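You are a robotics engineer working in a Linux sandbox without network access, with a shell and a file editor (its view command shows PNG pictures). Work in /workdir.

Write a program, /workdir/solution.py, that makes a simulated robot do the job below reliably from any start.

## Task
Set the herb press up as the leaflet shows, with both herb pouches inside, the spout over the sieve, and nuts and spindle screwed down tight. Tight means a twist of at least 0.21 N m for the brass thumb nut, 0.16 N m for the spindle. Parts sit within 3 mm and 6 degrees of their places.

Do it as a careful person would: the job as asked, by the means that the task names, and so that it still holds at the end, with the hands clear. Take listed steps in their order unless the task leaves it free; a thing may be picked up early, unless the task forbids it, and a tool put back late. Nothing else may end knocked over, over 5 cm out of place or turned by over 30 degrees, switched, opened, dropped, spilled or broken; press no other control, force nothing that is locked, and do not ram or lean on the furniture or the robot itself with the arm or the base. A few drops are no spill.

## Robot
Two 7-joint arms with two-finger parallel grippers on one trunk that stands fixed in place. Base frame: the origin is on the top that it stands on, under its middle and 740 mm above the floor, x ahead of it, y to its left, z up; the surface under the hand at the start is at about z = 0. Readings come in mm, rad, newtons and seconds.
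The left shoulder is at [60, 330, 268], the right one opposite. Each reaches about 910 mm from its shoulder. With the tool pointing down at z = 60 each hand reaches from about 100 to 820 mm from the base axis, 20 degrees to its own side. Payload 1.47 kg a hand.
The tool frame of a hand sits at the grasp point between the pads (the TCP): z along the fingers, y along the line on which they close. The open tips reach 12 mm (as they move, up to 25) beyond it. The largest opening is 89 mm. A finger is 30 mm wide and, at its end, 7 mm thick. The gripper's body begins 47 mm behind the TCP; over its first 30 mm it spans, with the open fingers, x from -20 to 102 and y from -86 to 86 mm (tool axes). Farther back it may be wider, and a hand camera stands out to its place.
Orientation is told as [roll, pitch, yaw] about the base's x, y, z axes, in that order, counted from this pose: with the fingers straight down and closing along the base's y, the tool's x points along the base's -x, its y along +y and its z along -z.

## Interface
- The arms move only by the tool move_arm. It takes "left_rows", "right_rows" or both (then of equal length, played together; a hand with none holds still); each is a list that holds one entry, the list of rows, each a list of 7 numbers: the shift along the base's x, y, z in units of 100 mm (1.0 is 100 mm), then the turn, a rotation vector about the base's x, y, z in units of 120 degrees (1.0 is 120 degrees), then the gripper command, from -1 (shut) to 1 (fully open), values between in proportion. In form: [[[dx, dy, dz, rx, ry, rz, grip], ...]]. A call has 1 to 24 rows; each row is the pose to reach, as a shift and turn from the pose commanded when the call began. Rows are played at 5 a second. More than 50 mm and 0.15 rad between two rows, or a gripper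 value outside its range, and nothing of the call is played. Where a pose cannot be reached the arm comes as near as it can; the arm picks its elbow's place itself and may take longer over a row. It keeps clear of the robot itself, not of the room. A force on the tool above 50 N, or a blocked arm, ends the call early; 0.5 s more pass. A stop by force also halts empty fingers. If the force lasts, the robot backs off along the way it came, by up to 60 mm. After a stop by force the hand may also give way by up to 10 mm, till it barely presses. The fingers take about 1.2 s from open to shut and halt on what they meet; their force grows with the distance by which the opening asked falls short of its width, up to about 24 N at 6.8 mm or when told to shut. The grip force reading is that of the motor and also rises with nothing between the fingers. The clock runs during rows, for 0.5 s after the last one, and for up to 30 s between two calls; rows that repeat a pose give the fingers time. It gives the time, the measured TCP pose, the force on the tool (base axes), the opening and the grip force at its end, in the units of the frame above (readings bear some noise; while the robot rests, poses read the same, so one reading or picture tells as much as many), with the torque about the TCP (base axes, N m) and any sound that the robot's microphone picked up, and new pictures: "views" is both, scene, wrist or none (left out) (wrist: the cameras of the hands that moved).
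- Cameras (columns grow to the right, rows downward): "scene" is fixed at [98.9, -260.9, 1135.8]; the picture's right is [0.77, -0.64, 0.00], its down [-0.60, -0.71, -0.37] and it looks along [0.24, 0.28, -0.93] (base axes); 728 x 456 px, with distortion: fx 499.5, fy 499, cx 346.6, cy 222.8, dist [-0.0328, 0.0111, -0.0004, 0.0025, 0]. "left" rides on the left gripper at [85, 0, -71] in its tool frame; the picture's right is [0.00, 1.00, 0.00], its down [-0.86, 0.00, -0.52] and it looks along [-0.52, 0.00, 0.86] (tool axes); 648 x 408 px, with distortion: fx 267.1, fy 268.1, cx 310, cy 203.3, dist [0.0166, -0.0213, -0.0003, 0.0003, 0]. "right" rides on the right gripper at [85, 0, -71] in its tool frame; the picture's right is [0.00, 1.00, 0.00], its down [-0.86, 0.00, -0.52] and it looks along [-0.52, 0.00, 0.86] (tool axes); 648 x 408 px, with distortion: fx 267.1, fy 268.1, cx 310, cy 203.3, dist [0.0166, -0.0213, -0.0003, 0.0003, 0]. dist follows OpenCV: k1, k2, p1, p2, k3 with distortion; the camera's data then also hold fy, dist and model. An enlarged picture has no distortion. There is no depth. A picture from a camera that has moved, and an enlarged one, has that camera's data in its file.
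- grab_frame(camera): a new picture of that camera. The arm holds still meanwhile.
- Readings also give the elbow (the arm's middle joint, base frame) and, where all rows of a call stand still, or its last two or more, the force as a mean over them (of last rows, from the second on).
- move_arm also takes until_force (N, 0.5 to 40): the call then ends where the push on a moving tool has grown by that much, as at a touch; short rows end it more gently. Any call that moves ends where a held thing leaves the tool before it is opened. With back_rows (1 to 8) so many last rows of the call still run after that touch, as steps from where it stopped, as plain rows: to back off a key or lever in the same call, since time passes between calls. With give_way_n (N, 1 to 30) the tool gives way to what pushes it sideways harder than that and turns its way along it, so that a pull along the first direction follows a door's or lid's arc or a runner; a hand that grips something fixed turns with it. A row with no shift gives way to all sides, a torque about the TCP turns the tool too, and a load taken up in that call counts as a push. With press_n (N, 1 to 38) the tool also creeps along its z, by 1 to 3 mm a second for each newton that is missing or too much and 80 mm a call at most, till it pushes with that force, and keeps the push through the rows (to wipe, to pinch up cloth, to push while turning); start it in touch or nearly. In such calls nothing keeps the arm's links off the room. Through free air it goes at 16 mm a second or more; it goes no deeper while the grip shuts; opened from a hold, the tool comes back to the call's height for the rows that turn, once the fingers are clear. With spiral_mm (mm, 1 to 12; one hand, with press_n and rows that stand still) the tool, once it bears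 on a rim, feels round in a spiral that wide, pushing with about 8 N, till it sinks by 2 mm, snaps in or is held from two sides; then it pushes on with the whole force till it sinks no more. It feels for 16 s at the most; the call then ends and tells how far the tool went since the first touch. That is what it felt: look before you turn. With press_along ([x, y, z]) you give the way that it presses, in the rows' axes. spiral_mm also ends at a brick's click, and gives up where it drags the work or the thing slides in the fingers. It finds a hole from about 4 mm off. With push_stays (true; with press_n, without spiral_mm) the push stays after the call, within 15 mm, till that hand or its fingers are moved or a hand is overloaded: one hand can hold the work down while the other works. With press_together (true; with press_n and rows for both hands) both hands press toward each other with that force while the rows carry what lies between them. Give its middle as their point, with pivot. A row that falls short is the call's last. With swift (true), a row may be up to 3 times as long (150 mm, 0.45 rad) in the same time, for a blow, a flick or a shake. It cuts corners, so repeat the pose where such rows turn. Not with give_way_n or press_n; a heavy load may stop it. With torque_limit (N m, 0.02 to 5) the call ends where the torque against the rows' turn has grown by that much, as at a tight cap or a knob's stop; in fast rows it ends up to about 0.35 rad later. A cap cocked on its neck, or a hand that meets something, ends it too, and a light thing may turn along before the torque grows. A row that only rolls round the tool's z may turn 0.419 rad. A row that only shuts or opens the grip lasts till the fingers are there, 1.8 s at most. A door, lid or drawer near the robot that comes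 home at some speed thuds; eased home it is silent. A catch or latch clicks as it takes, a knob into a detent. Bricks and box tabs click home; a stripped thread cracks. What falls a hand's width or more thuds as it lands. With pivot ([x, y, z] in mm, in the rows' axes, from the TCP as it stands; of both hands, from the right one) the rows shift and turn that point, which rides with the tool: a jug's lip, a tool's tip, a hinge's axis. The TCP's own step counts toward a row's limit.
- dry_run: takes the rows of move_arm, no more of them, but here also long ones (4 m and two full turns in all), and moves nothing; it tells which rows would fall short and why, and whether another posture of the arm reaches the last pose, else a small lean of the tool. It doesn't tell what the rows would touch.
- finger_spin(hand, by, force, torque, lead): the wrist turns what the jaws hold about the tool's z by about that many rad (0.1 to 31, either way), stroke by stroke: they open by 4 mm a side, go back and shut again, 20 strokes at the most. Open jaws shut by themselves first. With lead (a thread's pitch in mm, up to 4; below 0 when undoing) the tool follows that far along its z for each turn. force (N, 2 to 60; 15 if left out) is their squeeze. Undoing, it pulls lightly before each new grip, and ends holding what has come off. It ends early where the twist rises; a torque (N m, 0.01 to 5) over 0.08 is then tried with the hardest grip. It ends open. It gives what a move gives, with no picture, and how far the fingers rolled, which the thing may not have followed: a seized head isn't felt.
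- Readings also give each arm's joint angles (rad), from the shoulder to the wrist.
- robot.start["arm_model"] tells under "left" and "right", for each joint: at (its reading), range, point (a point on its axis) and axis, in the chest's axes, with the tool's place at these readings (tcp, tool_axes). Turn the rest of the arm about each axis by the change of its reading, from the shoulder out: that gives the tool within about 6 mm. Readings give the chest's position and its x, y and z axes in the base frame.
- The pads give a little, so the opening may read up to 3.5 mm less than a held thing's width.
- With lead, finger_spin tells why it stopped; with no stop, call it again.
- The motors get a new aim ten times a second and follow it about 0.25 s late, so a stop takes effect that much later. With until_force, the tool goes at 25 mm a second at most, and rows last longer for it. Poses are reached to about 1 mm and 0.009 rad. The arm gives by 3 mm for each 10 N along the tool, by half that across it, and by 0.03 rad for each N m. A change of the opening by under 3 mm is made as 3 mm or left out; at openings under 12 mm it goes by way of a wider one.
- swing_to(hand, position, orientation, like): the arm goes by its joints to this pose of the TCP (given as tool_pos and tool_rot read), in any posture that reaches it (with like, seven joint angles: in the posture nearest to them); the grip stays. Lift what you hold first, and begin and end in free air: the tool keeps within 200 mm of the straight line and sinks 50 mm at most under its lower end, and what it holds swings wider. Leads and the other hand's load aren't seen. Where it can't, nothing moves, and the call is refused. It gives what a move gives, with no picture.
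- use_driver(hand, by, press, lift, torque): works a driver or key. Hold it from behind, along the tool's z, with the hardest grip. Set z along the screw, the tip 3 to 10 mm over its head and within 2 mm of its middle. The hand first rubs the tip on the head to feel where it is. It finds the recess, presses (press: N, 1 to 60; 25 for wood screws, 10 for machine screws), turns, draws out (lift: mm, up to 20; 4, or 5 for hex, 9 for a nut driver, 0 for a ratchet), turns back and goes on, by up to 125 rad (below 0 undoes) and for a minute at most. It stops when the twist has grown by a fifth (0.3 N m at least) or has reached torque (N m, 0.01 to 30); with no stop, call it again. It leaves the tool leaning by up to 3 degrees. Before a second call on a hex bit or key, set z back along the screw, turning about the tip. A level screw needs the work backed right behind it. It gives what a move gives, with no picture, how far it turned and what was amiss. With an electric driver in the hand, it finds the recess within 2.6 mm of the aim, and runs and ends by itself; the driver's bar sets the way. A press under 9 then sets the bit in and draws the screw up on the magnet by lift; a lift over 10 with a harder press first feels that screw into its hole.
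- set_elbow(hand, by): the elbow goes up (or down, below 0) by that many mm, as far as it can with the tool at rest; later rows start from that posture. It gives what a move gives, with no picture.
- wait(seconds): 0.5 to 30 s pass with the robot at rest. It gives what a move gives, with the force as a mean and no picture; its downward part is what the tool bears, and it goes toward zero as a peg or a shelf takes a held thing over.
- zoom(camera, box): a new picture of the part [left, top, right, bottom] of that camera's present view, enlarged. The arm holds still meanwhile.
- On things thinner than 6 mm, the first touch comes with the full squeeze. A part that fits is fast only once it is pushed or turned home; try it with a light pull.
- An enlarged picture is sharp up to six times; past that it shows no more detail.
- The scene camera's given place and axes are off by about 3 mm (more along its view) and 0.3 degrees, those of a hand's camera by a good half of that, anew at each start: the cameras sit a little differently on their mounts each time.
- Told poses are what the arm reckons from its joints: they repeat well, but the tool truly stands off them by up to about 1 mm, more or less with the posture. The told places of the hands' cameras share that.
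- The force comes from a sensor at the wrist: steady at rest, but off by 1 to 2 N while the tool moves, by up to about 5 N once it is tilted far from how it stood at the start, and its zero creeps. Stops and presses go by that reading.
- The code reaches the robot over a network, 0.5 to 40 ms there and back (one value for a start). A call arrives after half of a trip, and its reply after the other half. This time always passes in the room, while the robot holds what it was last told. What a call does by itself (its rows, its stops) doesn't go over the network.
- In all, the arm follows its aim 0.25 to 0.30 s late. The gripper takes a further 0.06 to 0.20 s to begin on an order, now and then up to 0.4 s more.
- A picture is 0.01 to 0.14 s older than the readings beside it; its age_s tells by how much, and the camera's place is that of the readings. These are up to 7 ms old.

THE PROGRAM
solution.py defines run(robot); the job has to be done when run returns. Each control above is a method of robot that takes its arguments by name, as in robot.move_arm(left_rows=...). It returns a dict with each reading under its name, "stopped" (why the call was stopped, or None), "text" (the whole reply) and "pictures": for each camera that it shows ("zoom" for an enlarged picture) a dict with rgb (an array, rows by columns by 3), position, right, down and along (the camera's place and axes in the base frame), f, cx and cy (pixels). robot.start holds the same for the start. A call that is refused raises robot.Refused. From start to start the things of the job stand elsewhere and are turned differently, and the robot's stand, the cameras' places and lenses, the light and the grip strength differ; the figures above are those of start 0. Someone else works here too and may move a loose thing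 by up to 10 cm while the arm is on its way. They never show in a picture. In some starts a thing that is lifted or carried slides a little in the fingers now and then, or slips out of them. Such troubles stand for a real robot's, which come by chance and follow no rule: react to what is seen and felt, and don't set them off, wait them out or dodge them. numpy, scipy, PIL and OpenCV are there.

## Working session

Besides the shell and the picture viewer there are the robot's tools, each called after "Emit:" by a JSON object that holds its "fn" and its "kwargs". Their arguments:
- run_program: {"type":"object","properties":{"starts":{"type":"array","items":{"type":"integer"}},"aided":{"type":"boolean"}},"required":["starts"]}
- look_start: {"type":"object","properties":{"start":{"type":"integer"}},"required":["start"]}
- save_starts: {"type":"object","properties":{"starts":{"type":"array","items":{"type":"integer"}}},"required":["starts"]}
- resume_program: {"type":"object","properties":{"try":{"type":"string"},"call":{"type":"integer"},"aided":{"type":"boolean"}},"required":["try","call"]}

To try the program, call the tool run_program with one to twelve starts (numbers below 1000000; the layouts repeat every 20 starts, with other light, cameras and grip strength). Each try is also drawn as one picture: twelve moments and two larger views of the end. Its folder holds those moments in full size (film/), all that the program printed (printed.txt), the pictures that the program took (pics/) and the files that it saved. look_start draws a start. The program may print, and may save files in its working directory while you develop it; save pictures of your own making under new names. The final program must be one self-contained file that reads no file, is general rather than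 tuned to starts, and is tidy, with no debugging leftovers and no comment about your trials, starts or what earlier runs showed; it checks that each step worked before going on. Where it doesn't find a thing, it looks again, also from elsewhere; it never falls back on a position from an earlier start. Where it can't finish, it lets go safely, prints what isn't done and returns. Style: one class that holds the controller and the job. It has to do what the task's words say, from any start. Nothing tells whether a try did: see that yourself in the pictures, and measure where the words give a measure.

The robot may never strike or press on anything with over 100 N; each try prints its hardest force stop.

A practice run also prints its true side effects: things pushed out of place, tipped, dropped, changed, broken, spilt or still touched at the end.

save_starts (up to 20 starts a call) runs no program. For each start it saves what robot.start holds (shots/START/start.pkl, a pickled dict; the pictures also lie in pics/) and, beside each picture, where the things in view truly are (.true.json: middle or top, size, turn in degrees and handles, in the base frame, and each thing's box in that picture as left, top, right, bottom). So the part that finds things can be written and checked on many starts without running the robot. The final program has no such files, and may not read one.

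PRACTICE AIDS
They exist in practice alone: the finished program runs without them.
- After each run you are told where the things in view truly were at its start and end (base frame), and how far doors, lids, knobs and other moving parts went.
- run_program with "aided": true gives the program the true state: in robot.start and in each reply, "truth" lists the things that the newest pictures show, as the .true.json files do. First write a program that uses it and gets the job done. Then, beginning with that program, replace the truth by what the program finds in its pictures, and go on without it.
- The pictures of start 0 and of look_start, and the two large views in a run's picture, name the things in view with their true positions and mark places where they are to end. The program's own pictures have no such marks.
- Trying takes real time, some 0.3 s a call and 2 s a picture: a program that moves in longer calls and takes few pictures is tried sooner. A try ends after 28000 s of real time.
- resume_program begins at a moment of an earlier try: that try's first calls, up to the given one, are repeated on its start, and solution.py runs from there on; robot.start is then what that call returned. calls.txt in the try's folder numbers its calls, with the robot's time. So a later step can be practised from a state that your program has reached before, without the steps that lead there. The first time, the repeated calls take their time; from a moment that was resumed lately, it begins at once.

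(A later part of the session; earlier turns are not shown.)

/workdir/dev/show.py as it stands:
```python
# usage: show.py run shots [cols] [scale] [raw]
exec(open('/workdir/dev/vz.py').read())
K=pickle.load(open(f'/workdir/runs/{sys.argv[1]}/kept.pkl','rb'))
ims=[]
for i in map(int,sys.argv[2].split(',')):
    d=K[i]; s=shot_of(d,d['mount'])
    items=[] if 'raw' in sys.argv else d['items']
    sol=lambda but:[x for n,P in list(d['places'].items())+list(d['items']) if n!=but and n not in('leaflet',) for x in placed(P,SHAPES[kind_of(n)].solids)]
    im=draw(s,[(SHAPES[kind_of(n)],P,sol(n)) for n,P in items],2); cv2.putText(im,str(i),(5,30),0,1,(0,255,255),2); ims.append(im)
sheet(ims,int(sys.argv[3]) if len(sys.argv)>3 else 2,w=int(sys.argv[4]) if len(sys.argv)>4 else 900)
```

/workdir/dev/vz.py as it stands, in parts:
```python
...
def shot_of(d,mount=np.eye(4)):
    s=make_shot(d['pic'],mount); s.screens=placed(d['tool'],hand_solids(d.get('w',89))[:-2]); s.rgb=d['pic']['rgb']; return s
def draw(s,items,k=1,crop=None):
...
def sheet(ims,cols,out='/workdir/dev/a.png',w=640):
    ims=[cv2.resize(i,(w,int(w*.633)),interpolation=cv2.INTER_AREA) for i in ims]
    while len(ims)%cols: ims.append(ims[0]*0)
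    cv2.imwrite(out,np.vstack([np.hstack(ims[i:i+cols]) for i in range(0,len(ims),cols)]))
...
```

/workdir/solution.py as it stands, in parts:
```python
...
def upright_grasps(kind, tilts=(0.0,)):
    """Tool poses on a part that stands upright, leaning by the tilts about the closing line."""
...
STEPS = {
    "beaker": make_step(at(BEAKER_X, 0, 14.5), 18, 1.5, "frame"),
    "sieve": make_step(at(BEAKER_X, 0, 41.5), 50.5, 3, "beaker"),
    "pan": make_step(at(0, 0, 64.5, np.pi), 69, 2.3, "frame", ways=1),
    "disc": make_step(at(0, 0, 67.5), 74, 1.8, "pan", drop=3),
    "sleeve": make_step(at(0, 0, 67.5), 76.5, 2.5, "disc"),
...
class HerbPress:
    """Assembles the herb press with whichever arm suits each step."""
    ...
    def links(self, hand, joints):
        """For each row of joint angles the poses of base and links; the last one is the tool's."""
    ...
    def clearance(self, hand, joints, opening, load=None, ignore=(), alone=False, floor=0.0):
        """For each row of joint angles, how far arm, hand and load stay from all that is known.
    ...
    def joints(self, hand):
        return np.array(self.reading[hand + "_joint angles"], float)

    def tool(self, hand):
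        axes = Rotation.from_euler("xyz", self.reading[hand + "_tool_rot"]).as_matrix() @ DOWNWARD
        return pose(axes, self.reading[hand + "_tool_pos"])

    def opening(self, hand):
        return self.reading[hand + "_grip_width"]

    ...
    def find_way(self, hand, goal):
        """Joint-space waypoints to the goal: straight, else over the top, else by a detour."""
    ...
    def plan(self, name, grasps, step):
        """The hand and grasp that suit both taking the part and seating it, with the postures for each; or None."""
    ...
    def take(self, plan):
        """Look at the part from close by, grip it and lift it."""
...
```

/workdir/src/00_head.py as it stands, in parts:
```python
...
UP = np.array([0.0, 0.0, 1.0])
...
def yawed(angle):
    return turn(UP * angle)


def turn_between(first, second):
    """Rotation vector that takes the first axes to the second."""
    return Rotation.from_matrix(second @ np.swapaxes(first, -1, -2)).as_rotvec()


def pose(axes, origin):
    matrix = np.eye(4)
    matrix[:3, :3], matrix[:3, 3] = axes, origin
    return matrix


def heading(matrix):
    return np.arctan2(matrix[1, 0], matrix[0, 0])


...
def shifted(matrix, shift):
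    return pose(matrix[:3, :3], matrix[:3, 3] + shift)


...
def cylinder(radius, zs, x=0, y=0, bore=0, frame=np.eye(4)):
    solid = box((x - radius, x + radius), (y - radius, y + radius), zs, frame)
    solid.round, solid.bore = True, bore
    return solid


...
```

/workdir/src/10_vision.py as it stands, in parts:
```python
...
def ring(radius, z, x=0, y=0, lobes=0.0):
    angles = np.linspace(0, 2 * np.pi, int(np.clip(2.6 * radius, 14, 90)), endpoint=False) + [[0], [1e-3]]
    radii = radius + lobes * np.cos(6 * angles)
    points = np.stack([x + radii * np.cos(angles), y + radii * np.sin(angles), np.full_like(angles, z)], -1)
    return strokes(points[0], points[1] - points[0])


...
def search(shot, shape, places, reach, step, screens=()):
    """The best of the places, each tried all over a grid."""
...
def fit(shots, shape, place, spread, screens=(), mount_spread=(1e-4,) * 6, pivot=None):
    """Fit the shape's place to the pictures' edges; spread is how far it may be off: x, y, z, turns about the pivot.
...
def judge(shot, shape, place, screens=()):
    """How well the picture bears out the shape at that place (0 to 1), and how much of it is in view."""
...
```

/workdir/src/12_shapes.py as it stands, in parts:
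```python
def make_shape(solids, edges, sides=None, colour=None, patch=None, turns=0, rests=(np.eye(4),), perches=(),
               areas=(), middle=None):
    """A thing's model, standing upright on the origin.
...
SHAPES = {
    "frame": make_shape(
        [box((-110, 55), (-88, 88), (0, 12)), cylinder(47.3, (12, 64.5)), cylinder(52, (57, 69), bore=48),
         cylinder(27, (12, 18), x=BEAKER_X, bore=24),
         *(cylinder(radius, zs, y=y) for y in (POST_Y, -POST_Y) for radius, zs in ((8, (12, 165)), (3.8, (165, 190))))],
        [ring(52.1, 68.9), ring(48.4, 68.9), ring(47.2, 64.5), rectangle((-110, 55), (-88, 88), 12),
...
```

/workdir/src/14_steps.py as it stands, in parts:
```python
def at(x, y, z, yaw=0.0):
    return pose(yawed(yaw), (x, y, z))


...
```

View /workdir/dev/a.png

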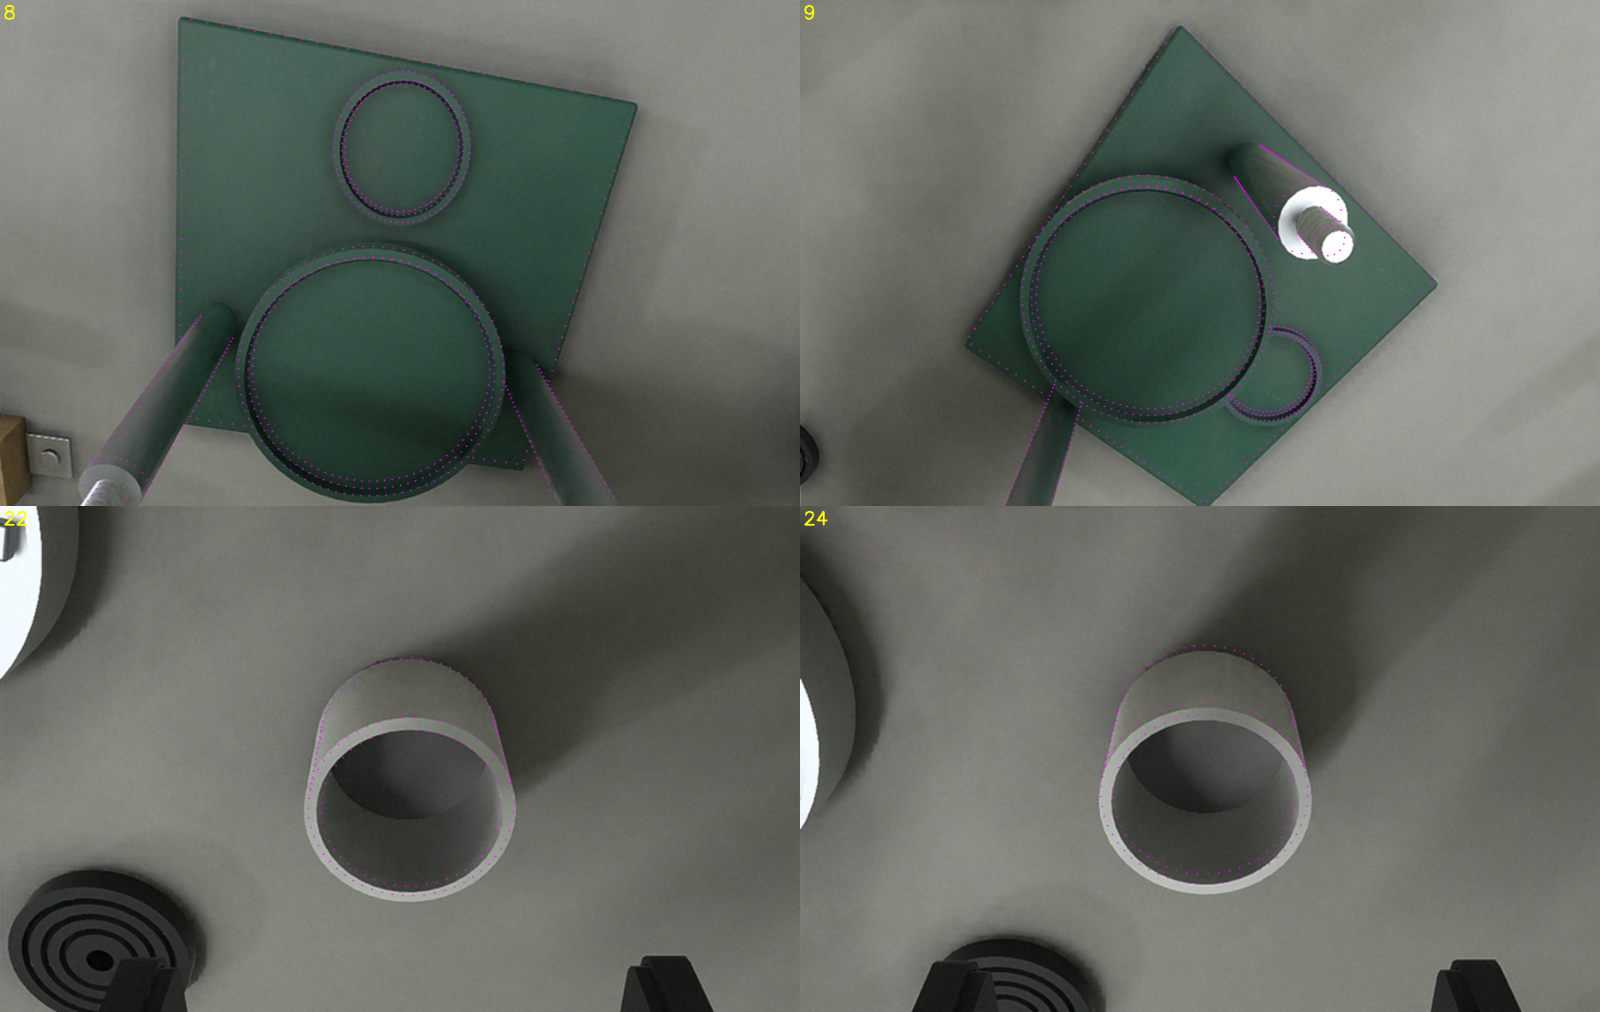

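```bash
cd /workdir && cat > dev/an6.py <<'EOF'
exec(open('/workdir/dev/vz.py').read())
def calib(shots,frame,screens):
    shape=SHAPES['frame']
    seen=[]
    for shot in shots:
        P=search(shot,shape,[shifted(frame,z*UP) for z in np.arange(-9,10,1.5)],(12,12,0),1.5,screens)
        seen.append(fit([shot],shape,P,(3,3,3,0.01,0.01,0.02),screens))
    rates = np.vstack([np.hstack([np.eye(3)[:, :2], -shot.camera[:3, :3]]) for shot in shots])
    x, y, *offset = np.linalg.lstsq(rates, np.concatenate([place[:3, 3] for place in seen]), rcond=None)[0]
    frame = pose(yawed(np.mean([heading(place) for place in seen])), (x, y, 0))
    for shot in shots: shot.camera = shot.camera @ pose(np.eye(3), offset)
    for _ in range(2): frame = fit(shots, shape, frame, (3, 3, 0.2, 0.002, 0.002, 0.01), screens, (2, 2, 2, 0.005, 0.005, 0.005))
    m=np.linalg.inv(shots[0].told) @ shots[0].camera
    print([p[2,3].round(1) for p in seen],frame[:3,3],[round(judge(s,shape,frame,screens)[0],2) for s in shots],m[:3,3],turn_between(np.eye(3),m[:3,:3])*57.3)
for f in sorted(glob.glob('/workdir/runs/010*/kept.pkl')):
    K=pickle.load(open(f,'rb'))
    C=[d for d in K if d['items'] and d['items'][0][0]=='frame' and not d['held']][:6]
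    for h in (C[:3],C[3:]):
        t=time.time(); calib([shot_of(d) for d in h],h[0]['places']['frame'],[]); print('  ',round(time.time()-t,1))
EOF
python dev/an6.py
```

```text
[np.float64(-0.2), np.float64(0.5), np.float64(-0.1)] [396.53 -60.34   0.09] [0.87, 0.82, 0.82] [1.45 1.5  0.33] [0.27 0.02 0.06]
   1.1
[np.float64(0.5), np.float64(0.6), np.float64(0.6)] [396.24 -59.51   0.01] [0.85, 0.8, 0.87] [-0.84 -0.47  0.12] [ 0.06 -0.05 -0.07]
   1.0
[np.float64(-0.2), np.float64(-0.3), np.float64(-0.4)] [397.43 -60.3    0.08] [0.87, 0.83, 0.83] [ 0.26 -0.08 -0.73] [0.1  0.03 0.02]
   1.1
[np.float64(1.0), np.float64(0.9), np.float64(0.9)] [396.75 -59.93   0.08] [0.87, 0.82, 0.87] [-0.91 -0.72  0.56] [-0.05  0.01  0.01]
   1.0
[np.float64(5.2), np.float64(4.9), np.float64(5.0)] [396.66 -61.56   0.03] [0.83, 0.81, 0.82] [-1.51 -3.41  3.65] [0.04 0.17 0.07]
   1.0
[np.float64(-0.2), np.float64(-0.5), np.float64(-0.6)] [395.99 -60.22   0.04] [0.85, 0.78, 0.86] [ 0.1  -1.64 -1.44] [-0.04  0.05  0.07]
   1.0
[np.float64(0.8), np.float64(1.3), np.float64(1.1)] [395.2  -59.99   0.01] [0.83, 0.79, 0.79] [-1.19 -1.23  0.49] [-0.02  0.07  0.03]
   1.0
[np.float64(0.5), np.float64(0.8), np.float64(0.9)] [395.64 -60.19  -0.01] [0.81, 0.77, 0.83] [-0.33  0.26  1.1 ] [-0.07  0.08  0.1 ]
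   0.9
```

```bash
cd /workdir && tail -22 runs/010_start6/calls.txt | cut -c1-330; ls runs/010_start6/film runs/010_start6
```

```text
82 135.6 s swing_to
83 137.6 s swing_to
84 140.2 s swing_to
85 141.3 s swing_to
86 142.2 s move_arm
87 142.3 s zoom
88 143.3 s move_arm
89 144.9 s move_arm
90 147.3 s move_arm
91 148.4 s move_arm
92 149.6 s move_arm
93 149.6 s zoom
94 152.0 s swing_to
95 153.7 s swing_to
96 155.4 s move_arm
97 157.0 s move_arm
98 158.8 s swing_to
99 161.0 s swing_to
100 163.3 s swing_to
101 164.3 s swing_to
102 164.3 s zoom
103 167.0 s swing_to
runs/010_start6:
calls.txt
film
film.png
kept.pkl
log.txt
pics
printed.txt
solution.py
state_beaker.pkl
state_disc.pkl
state_pan.pkl
state_sieve.pkl

runs/010_start6/film:
00_0s.png
01_11s.png
02_25s.png
03_61s.png
04_72s.png
05_84s.png
06_95s.png
07_108s.png
08_121s.png
09_140s.png
10_157s.png
11_167s.png
```

View /workdir/runs/010_start6/film.png

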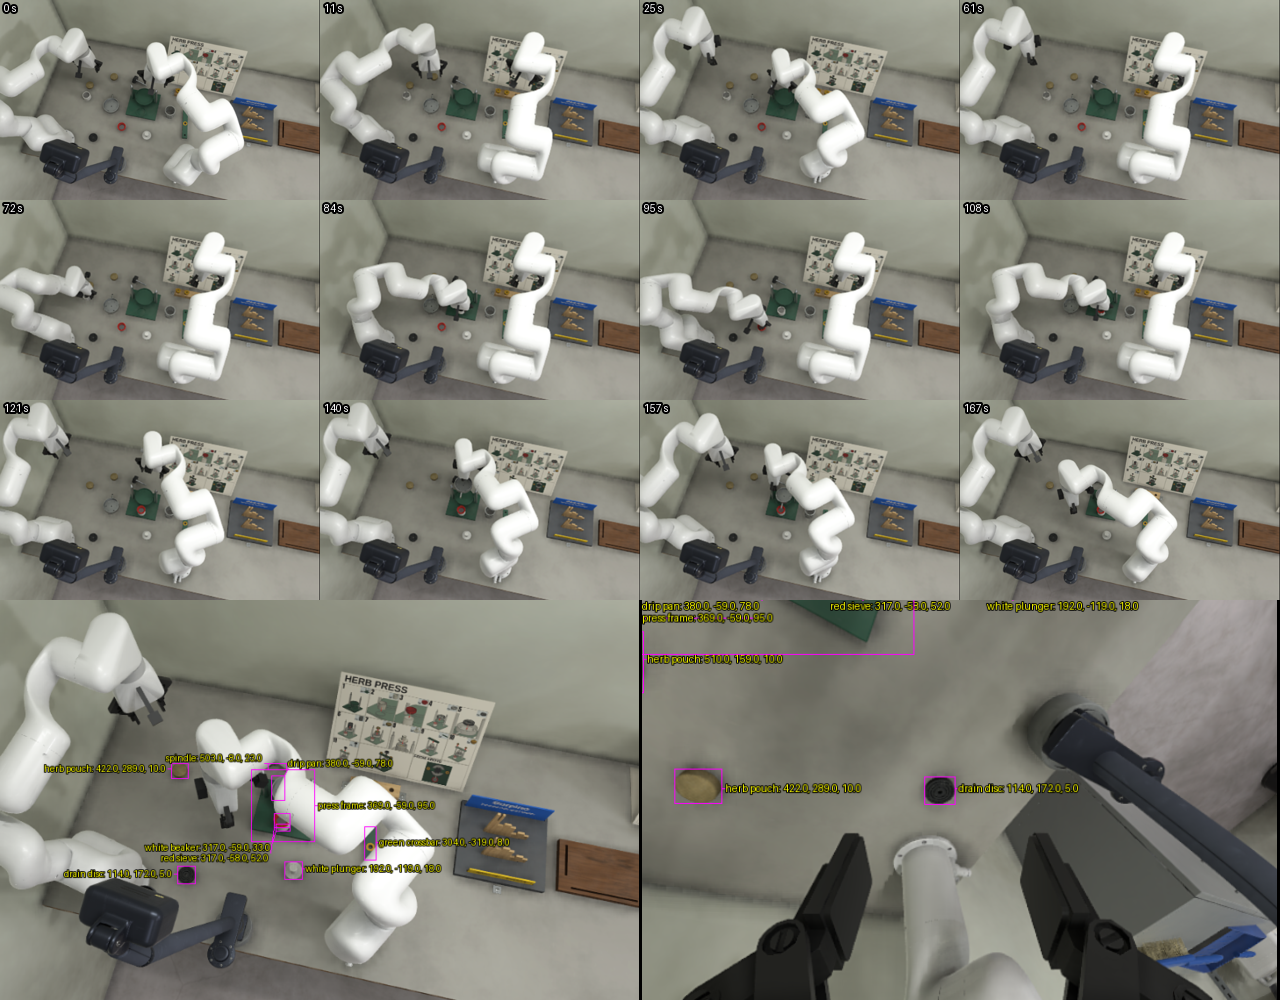

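```bash
cd /workdir && cat > dev/st.py <<'EOF'
import sys,pickle,time; sys.path.insert(0,'/workdir'); sys.path.insert(0,'/workdir/dev')
from solution import *
class R:
    class Refused(Exception): pass
def load(run,tag):
    S=pickle.load(open(f'/workdir/runs/{run}/state_{tag}.pkl','rb'))
    self=HerbPress.__new__(HerbPress); vars(self).update(S); self.robot=R(); self.trace=lambda *a:print(*a); self.keep=lambda *a:None
    return self
EOF
cat > dev/an7.py <<'EOF'
from st import *
self=load('010_start6','disc')
p=self.plan('disc',upright_grasps('disc'),STEPS['disc'])
print(p.hand,p.take.joints[0],self.joints('right'),self.tool('right'))
way=self.find_way('right',p.take.joints[0]); a=self.joints('right')
for w in way:
    q=np.linspace(a,w,8); T=self.links('right',q)[:,8]; g=self.clearance('right',q,self.opening('right'))
    for t,qq,gg in zip(T,q,g): print(t[:3,3],qq,round(gg))
    a=w; print()
K=pickle.load(open('/workdir/runs/010_start6/kept.pkl','rb'))
print(K[-1]['tool'])
EOF
python dev/an7.py; cat runs/010_start6/pics/*.json | head -5 | cut -c1-600; ls runs/010_start6/pics | tail -3
```

```text
right [ 1.46  0.27  0.    2.07 -0.    0.8   2.16] [0.6  0.08 0.02 2.18 0.01 0.88 2.17] [[  0.02  -1.    -0.01 436.8 ]
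 [ -1.    -0.02   0.   -59.1 ]
 [ -0.     0.01  -1.   149.8 ]
 [  0.     0.     0.     1.  ]]
[437.16 -58.72 150.01] [0.6  0.08 0.02 2.18 0.01 0.88 2.17] 31
[437.16 -58.72 150.01] [0.6  0.08 0.02 2.18 0.01 0.88 2.17] 31
[437.16 -58.72 150.01] [0.6  0.08 0.02 2.18 0.01 0.88 2.17] 31
[437.16 -58.72 150.01] [0.6  0.08 0.02 2.18 0.01 0.88 2.17] 31
[437.16 -58.72 150.01] [0.6  0.08 0.02 2.18 0.01 0.88 2.17] 31
[437.16 -58.72 150.01] [0.6  0.08 0.02 2.18 0.01 0.88 2.17] 31
[437.16 -58.72 150.01] [0.6  0.08 0.02 2.18 0.01 0.88 2.17] 31
[437.16 -58.72 150.01] [0.6  0.08 0.02 2.18 0.01 0.88 2.17] 31

[437.16 -58.72 150.01] [0.6  0.08 0.02 2.18 0.01 0.88 2.17] 31
[406.17 -11.6  148.89] [0.72 0.1  0.02 2.16 0.01 0.88 2.17] -2
[369.25  31.92 147.67] [0.84 0.12 0.02 2.14 0.   0.88 2.17] 4
[326.82  71.08 146.34] [0.97 0.14 0.01 2.12 0.   0.88 2.17] 28
[279.39 105.19 144.91] [1.09 0.16 0.01 2.1  0.   0.88 2.17] 45
[227.6  133.6  143.37] [1.22 0.18 0.01 2.08 0.   0.89 2.17] 63
[172.12 155.76 141.73] [1.34 0.19 0.   2.06 0.   0.89 2.16] 6
[113.72 171.19 140.  ] [ 1.46  0.21  0.    2.04 -0.    0.89  2.16] -28

[113.72 171.19 140.  ] [ 1.46  0.21  0.    2.04 -0.    0.89  2.16] -28
[113.74 171.36 135.08] [ 1.46  0.22  0.    2.05 -0.    0.87  2.16] -25
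[113.75 171.48 130.17] [ 1.46  0.23  0.    2.05 -0.    0.86  2.16] -25
[113.75 171.53 125.27] [ 1.46  0.24  0.    2.06 -0.    0.85  2.16] -26
[113.75 171.53 120.38] [ 1.46  0.25  0.    2.06 -0.    0.84  2.16] -29
[113.75 171.48 115.5 ] [ 1.46  0.25  0.    2.06 -0.    0.82  2.16] -31
[113.74 171.36 110.63] [ 1.46  0.26  0.    2.07 -0.    0.81  2.16] -32
[113.72 171.19 105.77] [ 1.46  0.27  0.    2.07 -0.    0.8   2.16] -34

[[  0.41  -0.91   0.   113.54]
 [ -0.91  -0.41   0.   170.41]
 [ -0.    -0.    -1.   289.71]
 [  0.     0.     0.     1.  ]]
{"position": [316.6, 228.7, 350.9], "right": [-0.001, 1.0, -0.0001], "down": [0.8562, 0.0009, 0.5168], "along": [0.5168, 0.0004, -0.8562], "f": 267.1, "cx": 310.0, "cy": 203.3, "fy": 268.1, "dist": [0.0166, -0.0213, -0.0003, 0.0003, 0], "model": "radial", "age_s": 0.022}{"position": [284.9, -128.3, 396.4], "right": [-0.0008, 1.0, -0.0008], "down": [0.8564, 0.0011, 0.5164], "along": [0.5164, -0.0003, -0.8564], "f": 267.1, "cx": 310.0, "cy": 203.3, "fy": 268.1, "dist": [0.0166, -0.0213, -0.0003, 0.0003, 0], "model": "radial", "age_s": 0.022}{"position": [-201.0, -242.1, 1465.8], "right": [0.2186
112_zoom.png
122_zoom.json
122_zoom.png
```

```bash
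cd /workdir && grep 'shot' runs/010_start12/log.txt | tail -6 | tr '\n' ' '; tail -16 runs/010_start12/calls.txt | tr '\n' ';'; python dev/show.py 010_start12 26,27,28,20 2 800
```

```text
298   [shot 24 ] 466   [shot 25 ] 469   [shot 26 ] 474   [shot 27 ] 484   [shot 28 ] 514   [shot 29 ] 107 478.8 s swing_to;108 480.7 s swing_to;109 481.9 s swing_to;110 483.5 s swing_to;111 484.4 s move_arm;112 484.4 s zoom;113 485.6 s move_arm;114 487.2 s move_arm;115 489.0 s move_arm;116 490.4 s move_arm;117 491.7 s move_arm;118 493.1 s move_arm;119 510.9 s finger_spin;120 512.6 s move_arm;121 514.0 s move_arm;122 514.0 s zoom;
```

View /workdir/dev/a.png

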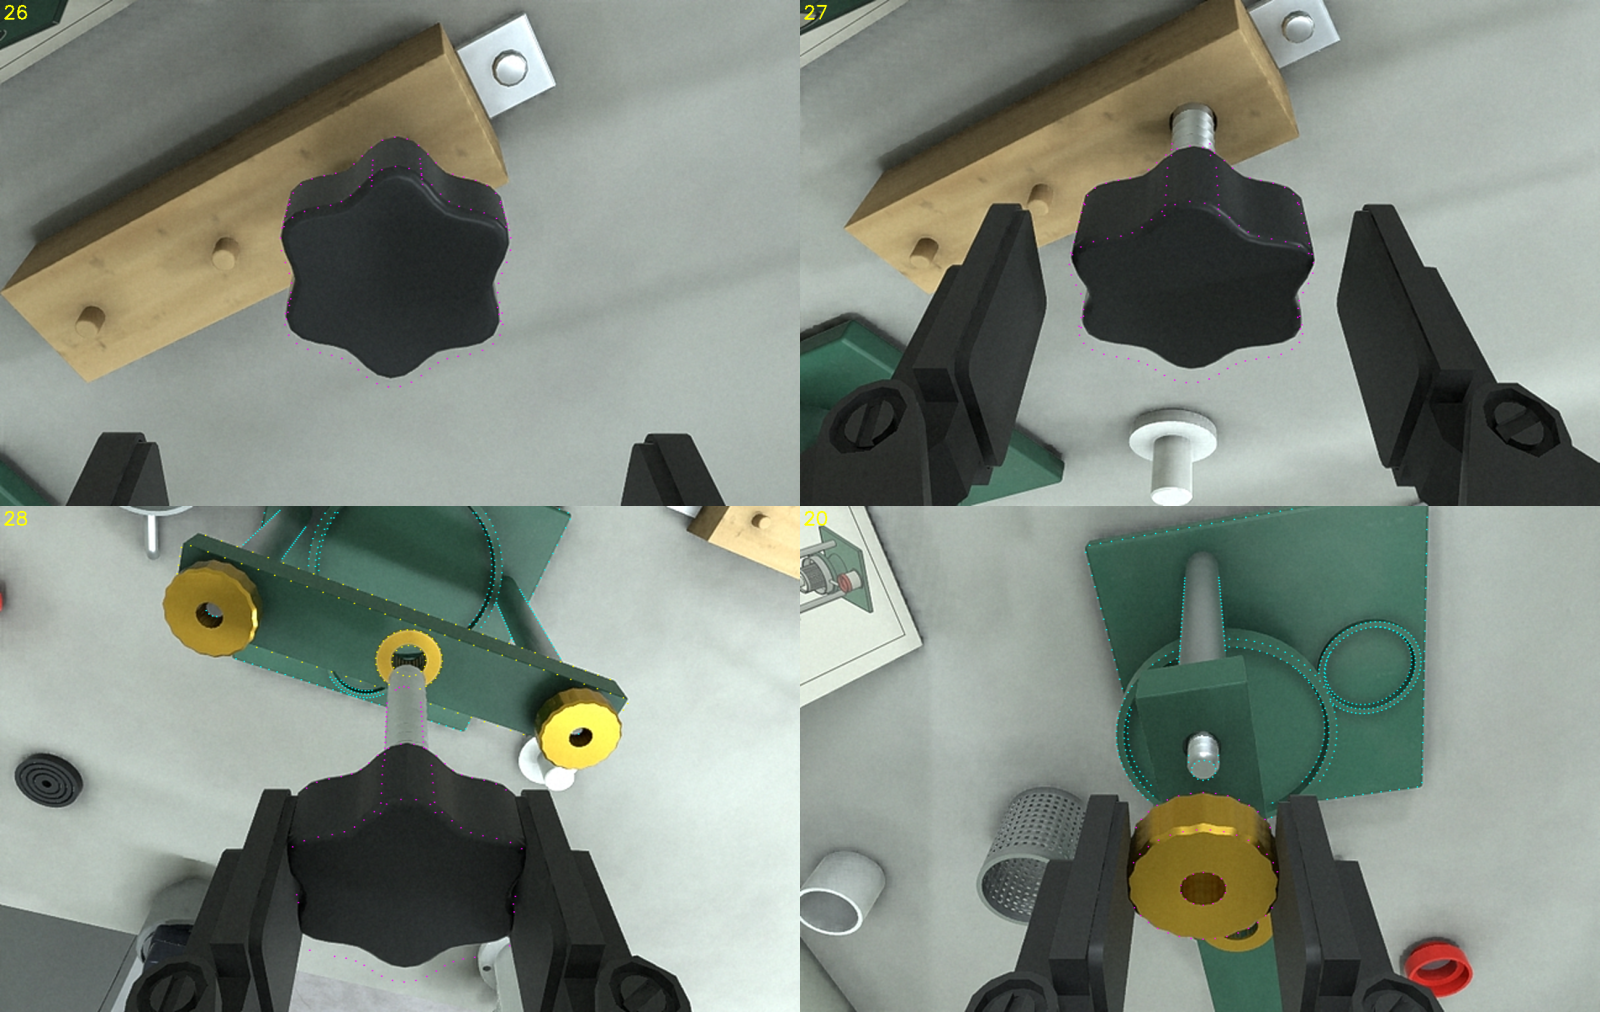

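```bash
cd /workdir && python - <<'EOF'
import json,pickle,cv2,numpy as np
for n in (12,16,4):
  for t in json.load(open(f'shots/{n}/pics/000_scene.true.json'))['things']:
    if n==12 or t['name']=='spindle': print(t['name'],t['centre'],t['size'],t['yaw'],t['tilt'],{k:v for k,v in t.items() if k not in('name','centre','size','yaw','tilt','box')})
K=pickle.load(open('runs/010_start12/kept.pkl','rb'))
ims=[]
for i,(x0,y0) in ((27,(180,60)),(28,(180,90))):
    im=K[i]['pic']['rgb'][y0:y0+300,x0:x0+300,::-1]; im=(255*(im/255.)**0.6).astype(np.uint8)
    ims.append(cv2.resize(im,None,fx=2.7,fy=2.7,interpolation=cv2.INTER_CUBIC))
cv2.imwrite('dev/a.png',np.hstack(ims))
EOF
```

```text
white beaker [674.0, 48.0, 18.0] [44.0, 44.0, 36.0] 86.0 0 {'foot_top_z': [0.0, 36.0]}
red sieve [272.0, 204.0, 11.0] [47.0, 47.0, 21.0] -32.0 0 {'foot_top_z': [0.0, 21.0]}
drip pan [395.0, 99.0, 12.0] [92.0, 123.0, 24.0] -83.0 0 {'foot_top_z': [0.0, 24.0]}
drain disc [123.0, 148.0, 5.0] [49.0, 49.0, 9.0] 127.0 0 {'foot_top_z': [0.0, 9.0]}
perforated sleeve [524.0, 27.0, 31.0] [58.0, 58.0, 62.0] 142.0 0 {'foot_top_z': [0.0, 62.0]}
herb pouch [353.0, 275.0, 10.0] [47.0, 46.0, 20.0] -149.0 0 {'foot_top_z': [0.0, 20.0]}
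herb pouch [612.0, 245.0, 10.0] [47.0, 46.0, 20.0] 29.0 0 {'foot_top_z': [0.0, 20.0]}
white plunger [284.0, -223.0, 18.0] [50.0, 50.0, 36.0] -113.0 0 {'foot_top_z': [0.0, 36.0]}
green crossbar [350.0, -317.0, 8.0] [170.0, 28.0, 16.0] 17.0 0 {'foot_top_z': [0.0, 16.0]}
brass thumb nut [486.0, -245.0, 38.0] [30.0, 30.0, 16.0] 90.0 0 {'foot_top_z': [30.0, 46.0]}
brass thumb nut [486.0, -295.0, 38.0] [30.0, 30.0, 16.0] 90.0 0 {'foot_top_z': [30.0, 46.0]}
spindle [486.0, -350.0, 48.0] [52.0, 45.0, 88.0] 90.0 0 {'foot_top_z': [4.0, 92.0]}
press frame [369.0, -60.0, 95.0] [176.0, 165.0, 190.0] -90.0 0 {'foot_top_z': [0.0, 190.0]}
press leaflet [648.0, -320.0, 133.0] [420.0, 193.0, 265.0] -91.0 0 {'foot_top_z': [0.0, 265.0]}
spindle [505.0, -389.0, 19.0] [52.0, 45.0, 88.0] -58.0 80 {'foot_top_z': [-14.0, 53.0]}
spindle [143.0, -238.0, 23.0] [52.0, 45.0, 88.0] 94.0 90 {'foot_top_z': [0.0, 45.0]}
```

View /workdir/dev/a.png

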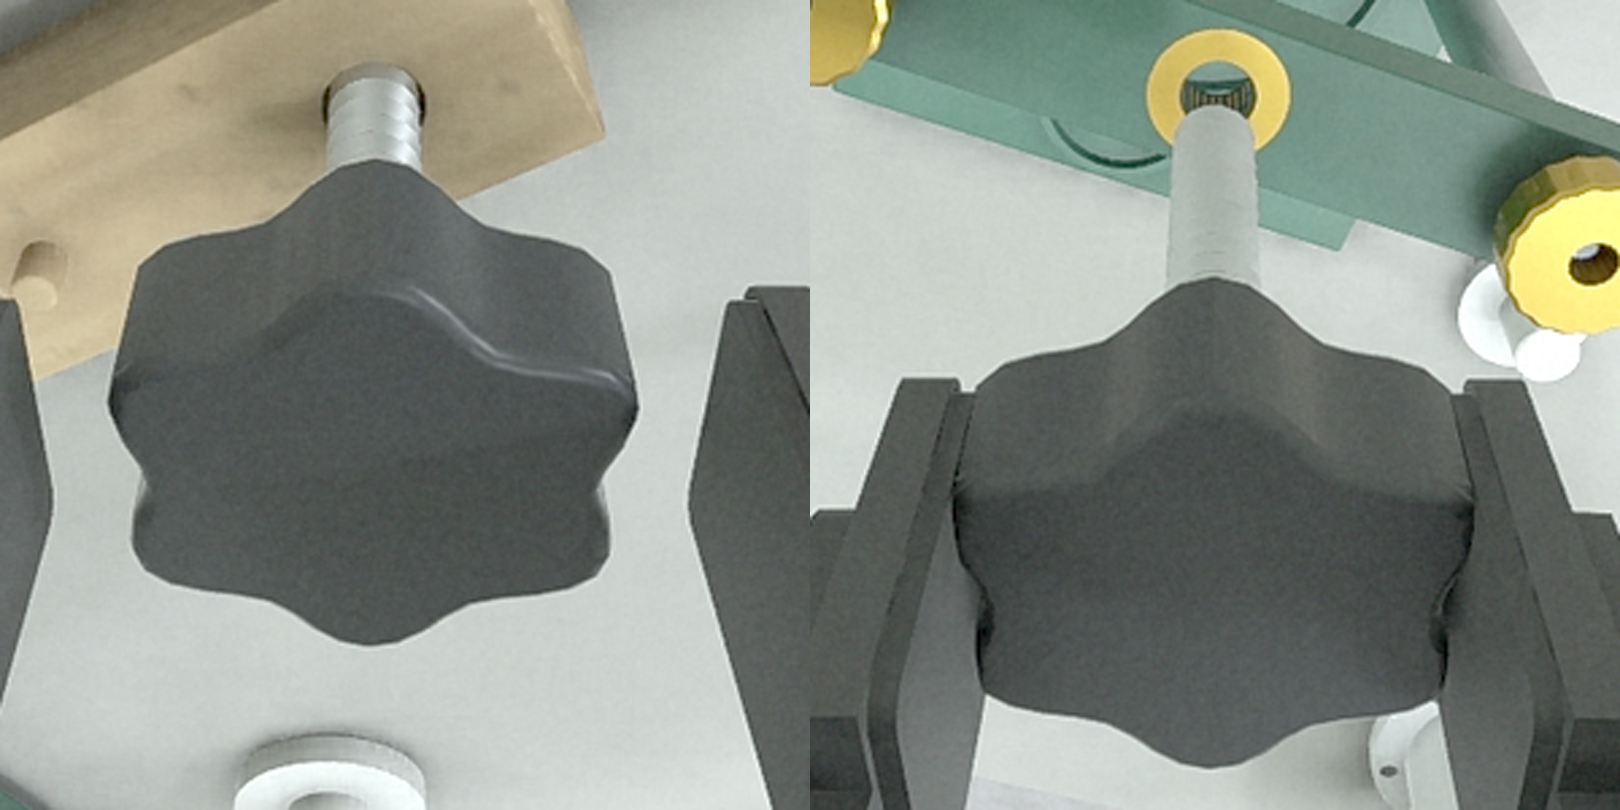

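```bash
cd /workdir && grep -v shot runs/010_start12/log.txt | head -8; cat > dev/an8.py <<'EOF'
exec(open('/workdir/dev/vz.py').read())
from scipy.optimize import least_squares
K=pickle.load(open('/workdir/runs/010_start12/kept.pkl','rb'))
S=[shot_of(K[i],K[i]['mount']) for i in (26,27,28)]
print(K[26]['places']['block'][:3,3],K[26]['places']['spindle'],K[27]['items'][0][1])
def model(p):
    R,A,zt,zb,Rt,rs,rt,z0=p
    lob=[cylinder(4,(zb,zt),(R+A-4)*np.cos(k*np.pi/3),(R+A-4)*np.sin(k*np.pi/3)) for k in range(6)]
    sh=cylinder(rs,(4,zb))
    return make_shape([sh,cylinder(R-A,(zb,zt)),*lob],[ring(Rt,zt,lobes=A),ring(R,zb,lobes=A),ring(rt,z0)],sides=[sh],turns=1,middle=79*UP)
p=np.array([23.6,2.2,86.5,70,23.4,5.5,5,1.])
P0=at(486.2,-350,4,heading(K[27]['items'][0][1]))
ims=[]
for s in S[:2]:
    sh=model(p)
    P=search(s,sh,[P0@at(0,0,0,a) for a in np.arange(-.2,.2,.04)],(4,4,0),0.5)
    P=fit([s],sh,P,(2,2,.1,.001,.001,.1)); print(P[:3,3],judge(s,sh,P))
    ims.append(draw(s,[(sh,P)],3,1))
Q=K[28]['tool']@np.linalg.inv(K[27]['tool'])@P
Q2=fit([S[2]],sh,Q,(2,2,.5,.03,.03,.1)); print(np.linalg.inv(K[28]['tool'])@Q,np.linalg.inv(K[28]['tool'])@Q2,judge(S[2],sh,Q2))
ims.append(draw(S[2],[(sh,Q)],3,1)); ims.append(draw(S[2],[(sh,Q2)],3,1))
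sheet(ims,2,w=800)
EOF
python dev/an8.py
```

```text
1 found frame [397.25 -58.07   0.31] 0.83
6 found leaflet [ 550.81 -317.61   -0.15] 0.9
6 found block [ 483.75 -347.64   -0.16] 0.75
20 calibrated left [396.53 -60.33   0.09] [ 0.09 -0.21 -0.17] [0.87 0.82 0.82]
20 mount [1.45 1.5  0.33] [0.27 0.02 0.06]
32 calibrated right [396.24 -59.51   0.01] [ 0.07 -0.03 -0.15] [0.85 0.8  0.87]
32 mount [-0.84 -0.46  0.12] [ 0.07 -0.05 -0.07]
32 found block [ 481.82 -345.98   -0.02] 0.75
[ 481.82 -345.98   -0.02] [[   0.85   -0.52    0.05  479.71]
 [   0.52    0.85   -0.04 -346.07]
 [  -0.02    0.06    1.      4.09]
 [   0.      0.      0.      1.  ]] [[   0.87   -0.5     0.06  480.4 ]
 [   0.5     0.87   -0.04 -345.19]
 [  -0.03    0.07    1.      4.04]
 [   0.      0.      0.      1.  ]]
[ 486.58 -349.78    4.  ] (0.5555424654321683, np.float64(1.0))
[ 486.2  -349.39    4.  ] (0.5009937443628807, np.float64(1.0))
[[ 0.5  -0.86 -0.08  6.  ]
 [-0.87 -0.5  -0.01  0.57]
 [-0.03  0.07 -1.   94.18]
 [ 0.    0.    0.    1.  ]] [[ 0.51 -0.86 -0.07  5.58]
 [-0.86 -0.51 -0.01  0.03]
 [-0.03  0.06 -1.   94.22]
 [ 0.    0.    0.    1.  ]] (0.47886709310269127, np.float64(0.8559322033898306))
```

View /workdir/dev/a.png

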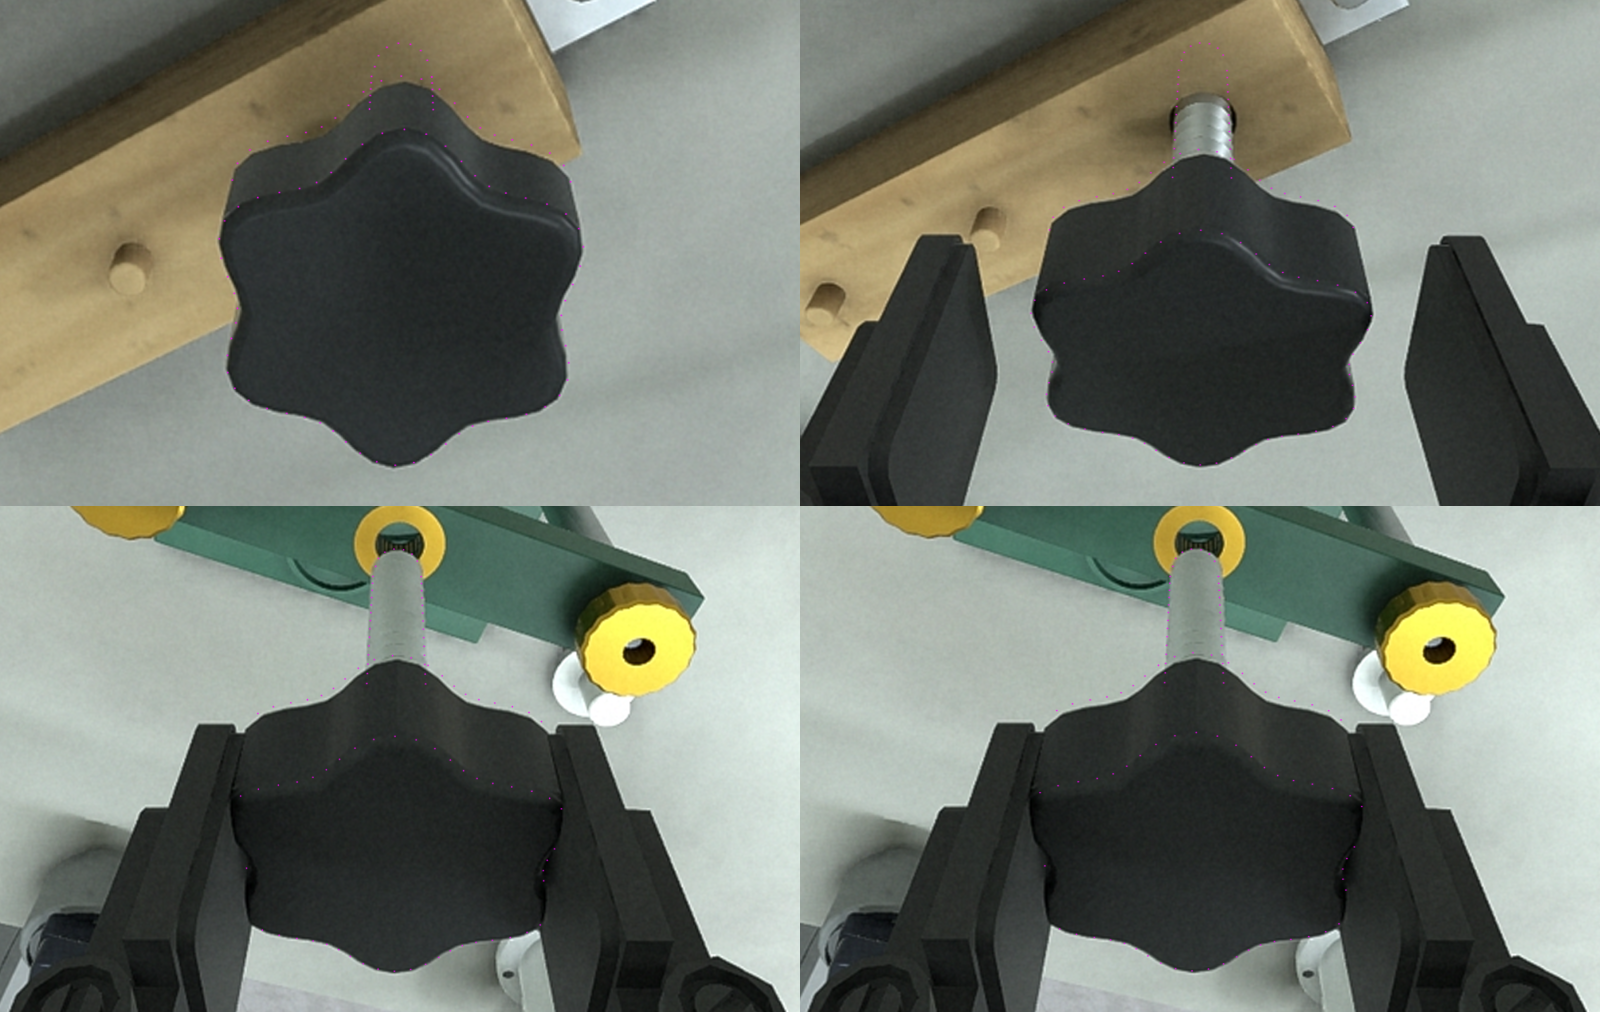

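```bash
cd /workdir && grep -A1 'shot' runs/010_start14/log.txt | grep -v '^--' | tail -42 | cut -c1-40 | tr '\n' ' ' | sed 's/  */ /g'; python dev/show.py 010_start14 24,25,26,27,30,31 2 800
```

```text
99 [shot 18 ] 99 seen [164.34 -17.77 -0.05] [ 0.06 104 [shot 19 ] 104 seen [164.31 -17.46 -0.24] [-0.0 110 [shot 20 ] 110 load [0.07 0.4 0.18] [ 0.05 -0.0 119 [shot 21 ] 119 frame [-0.66 -0.06 0.63] [-0.02 128 [shot 22 ] 128 seen [364.36 186.62 -0.15] [-0.3 132 [shot 23 ] 132 seen [364.67 186.53 -0.25] [ 0.3 143 [shot 24 ] 143 load [-0.34 2.27 0.2 ] [-0.03 151 [shot 25 ] 151 frame [ 0.05 -0.14 0.06] [-0.01 160 [shot 26 ] 160 seen [486.97 252.43 -0.34] [ 1.8 170 [shot 27 ] 170 found disc [548.84 255.04 -0.18] 0. 172 [shot 28 ] 172 seen [548.88 254.78 -0.39] [ 0.0 177 [shot 29 ] 177 seen [548.59 254.66 -0.64] [-0.2 188 [shot 30 ] 188 load [-0.58 -0.27 0.14] [ 0.03 - 195 [shot 31 ] 195 frame [-0.04 -0.27 -0.3 ] [-0.02 198 [shot 32 ] 198 seen [584.47 -33.49 0.11] [1.73 203 [shot 33 ] 207 [shot 34 ] 207 [shot 35 ] 214 [shot 36 ] 214 [shot 37 ] 215 [shot 38 ] 215 [shot 39 ] 216 [shot 40 ] 216 [shot 41 ] 216 found plunger [ 285.77 -255.87 -0. 239 [shot 42 ] 239 seen [ 289.44 -256.6 0.01] [ 
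```

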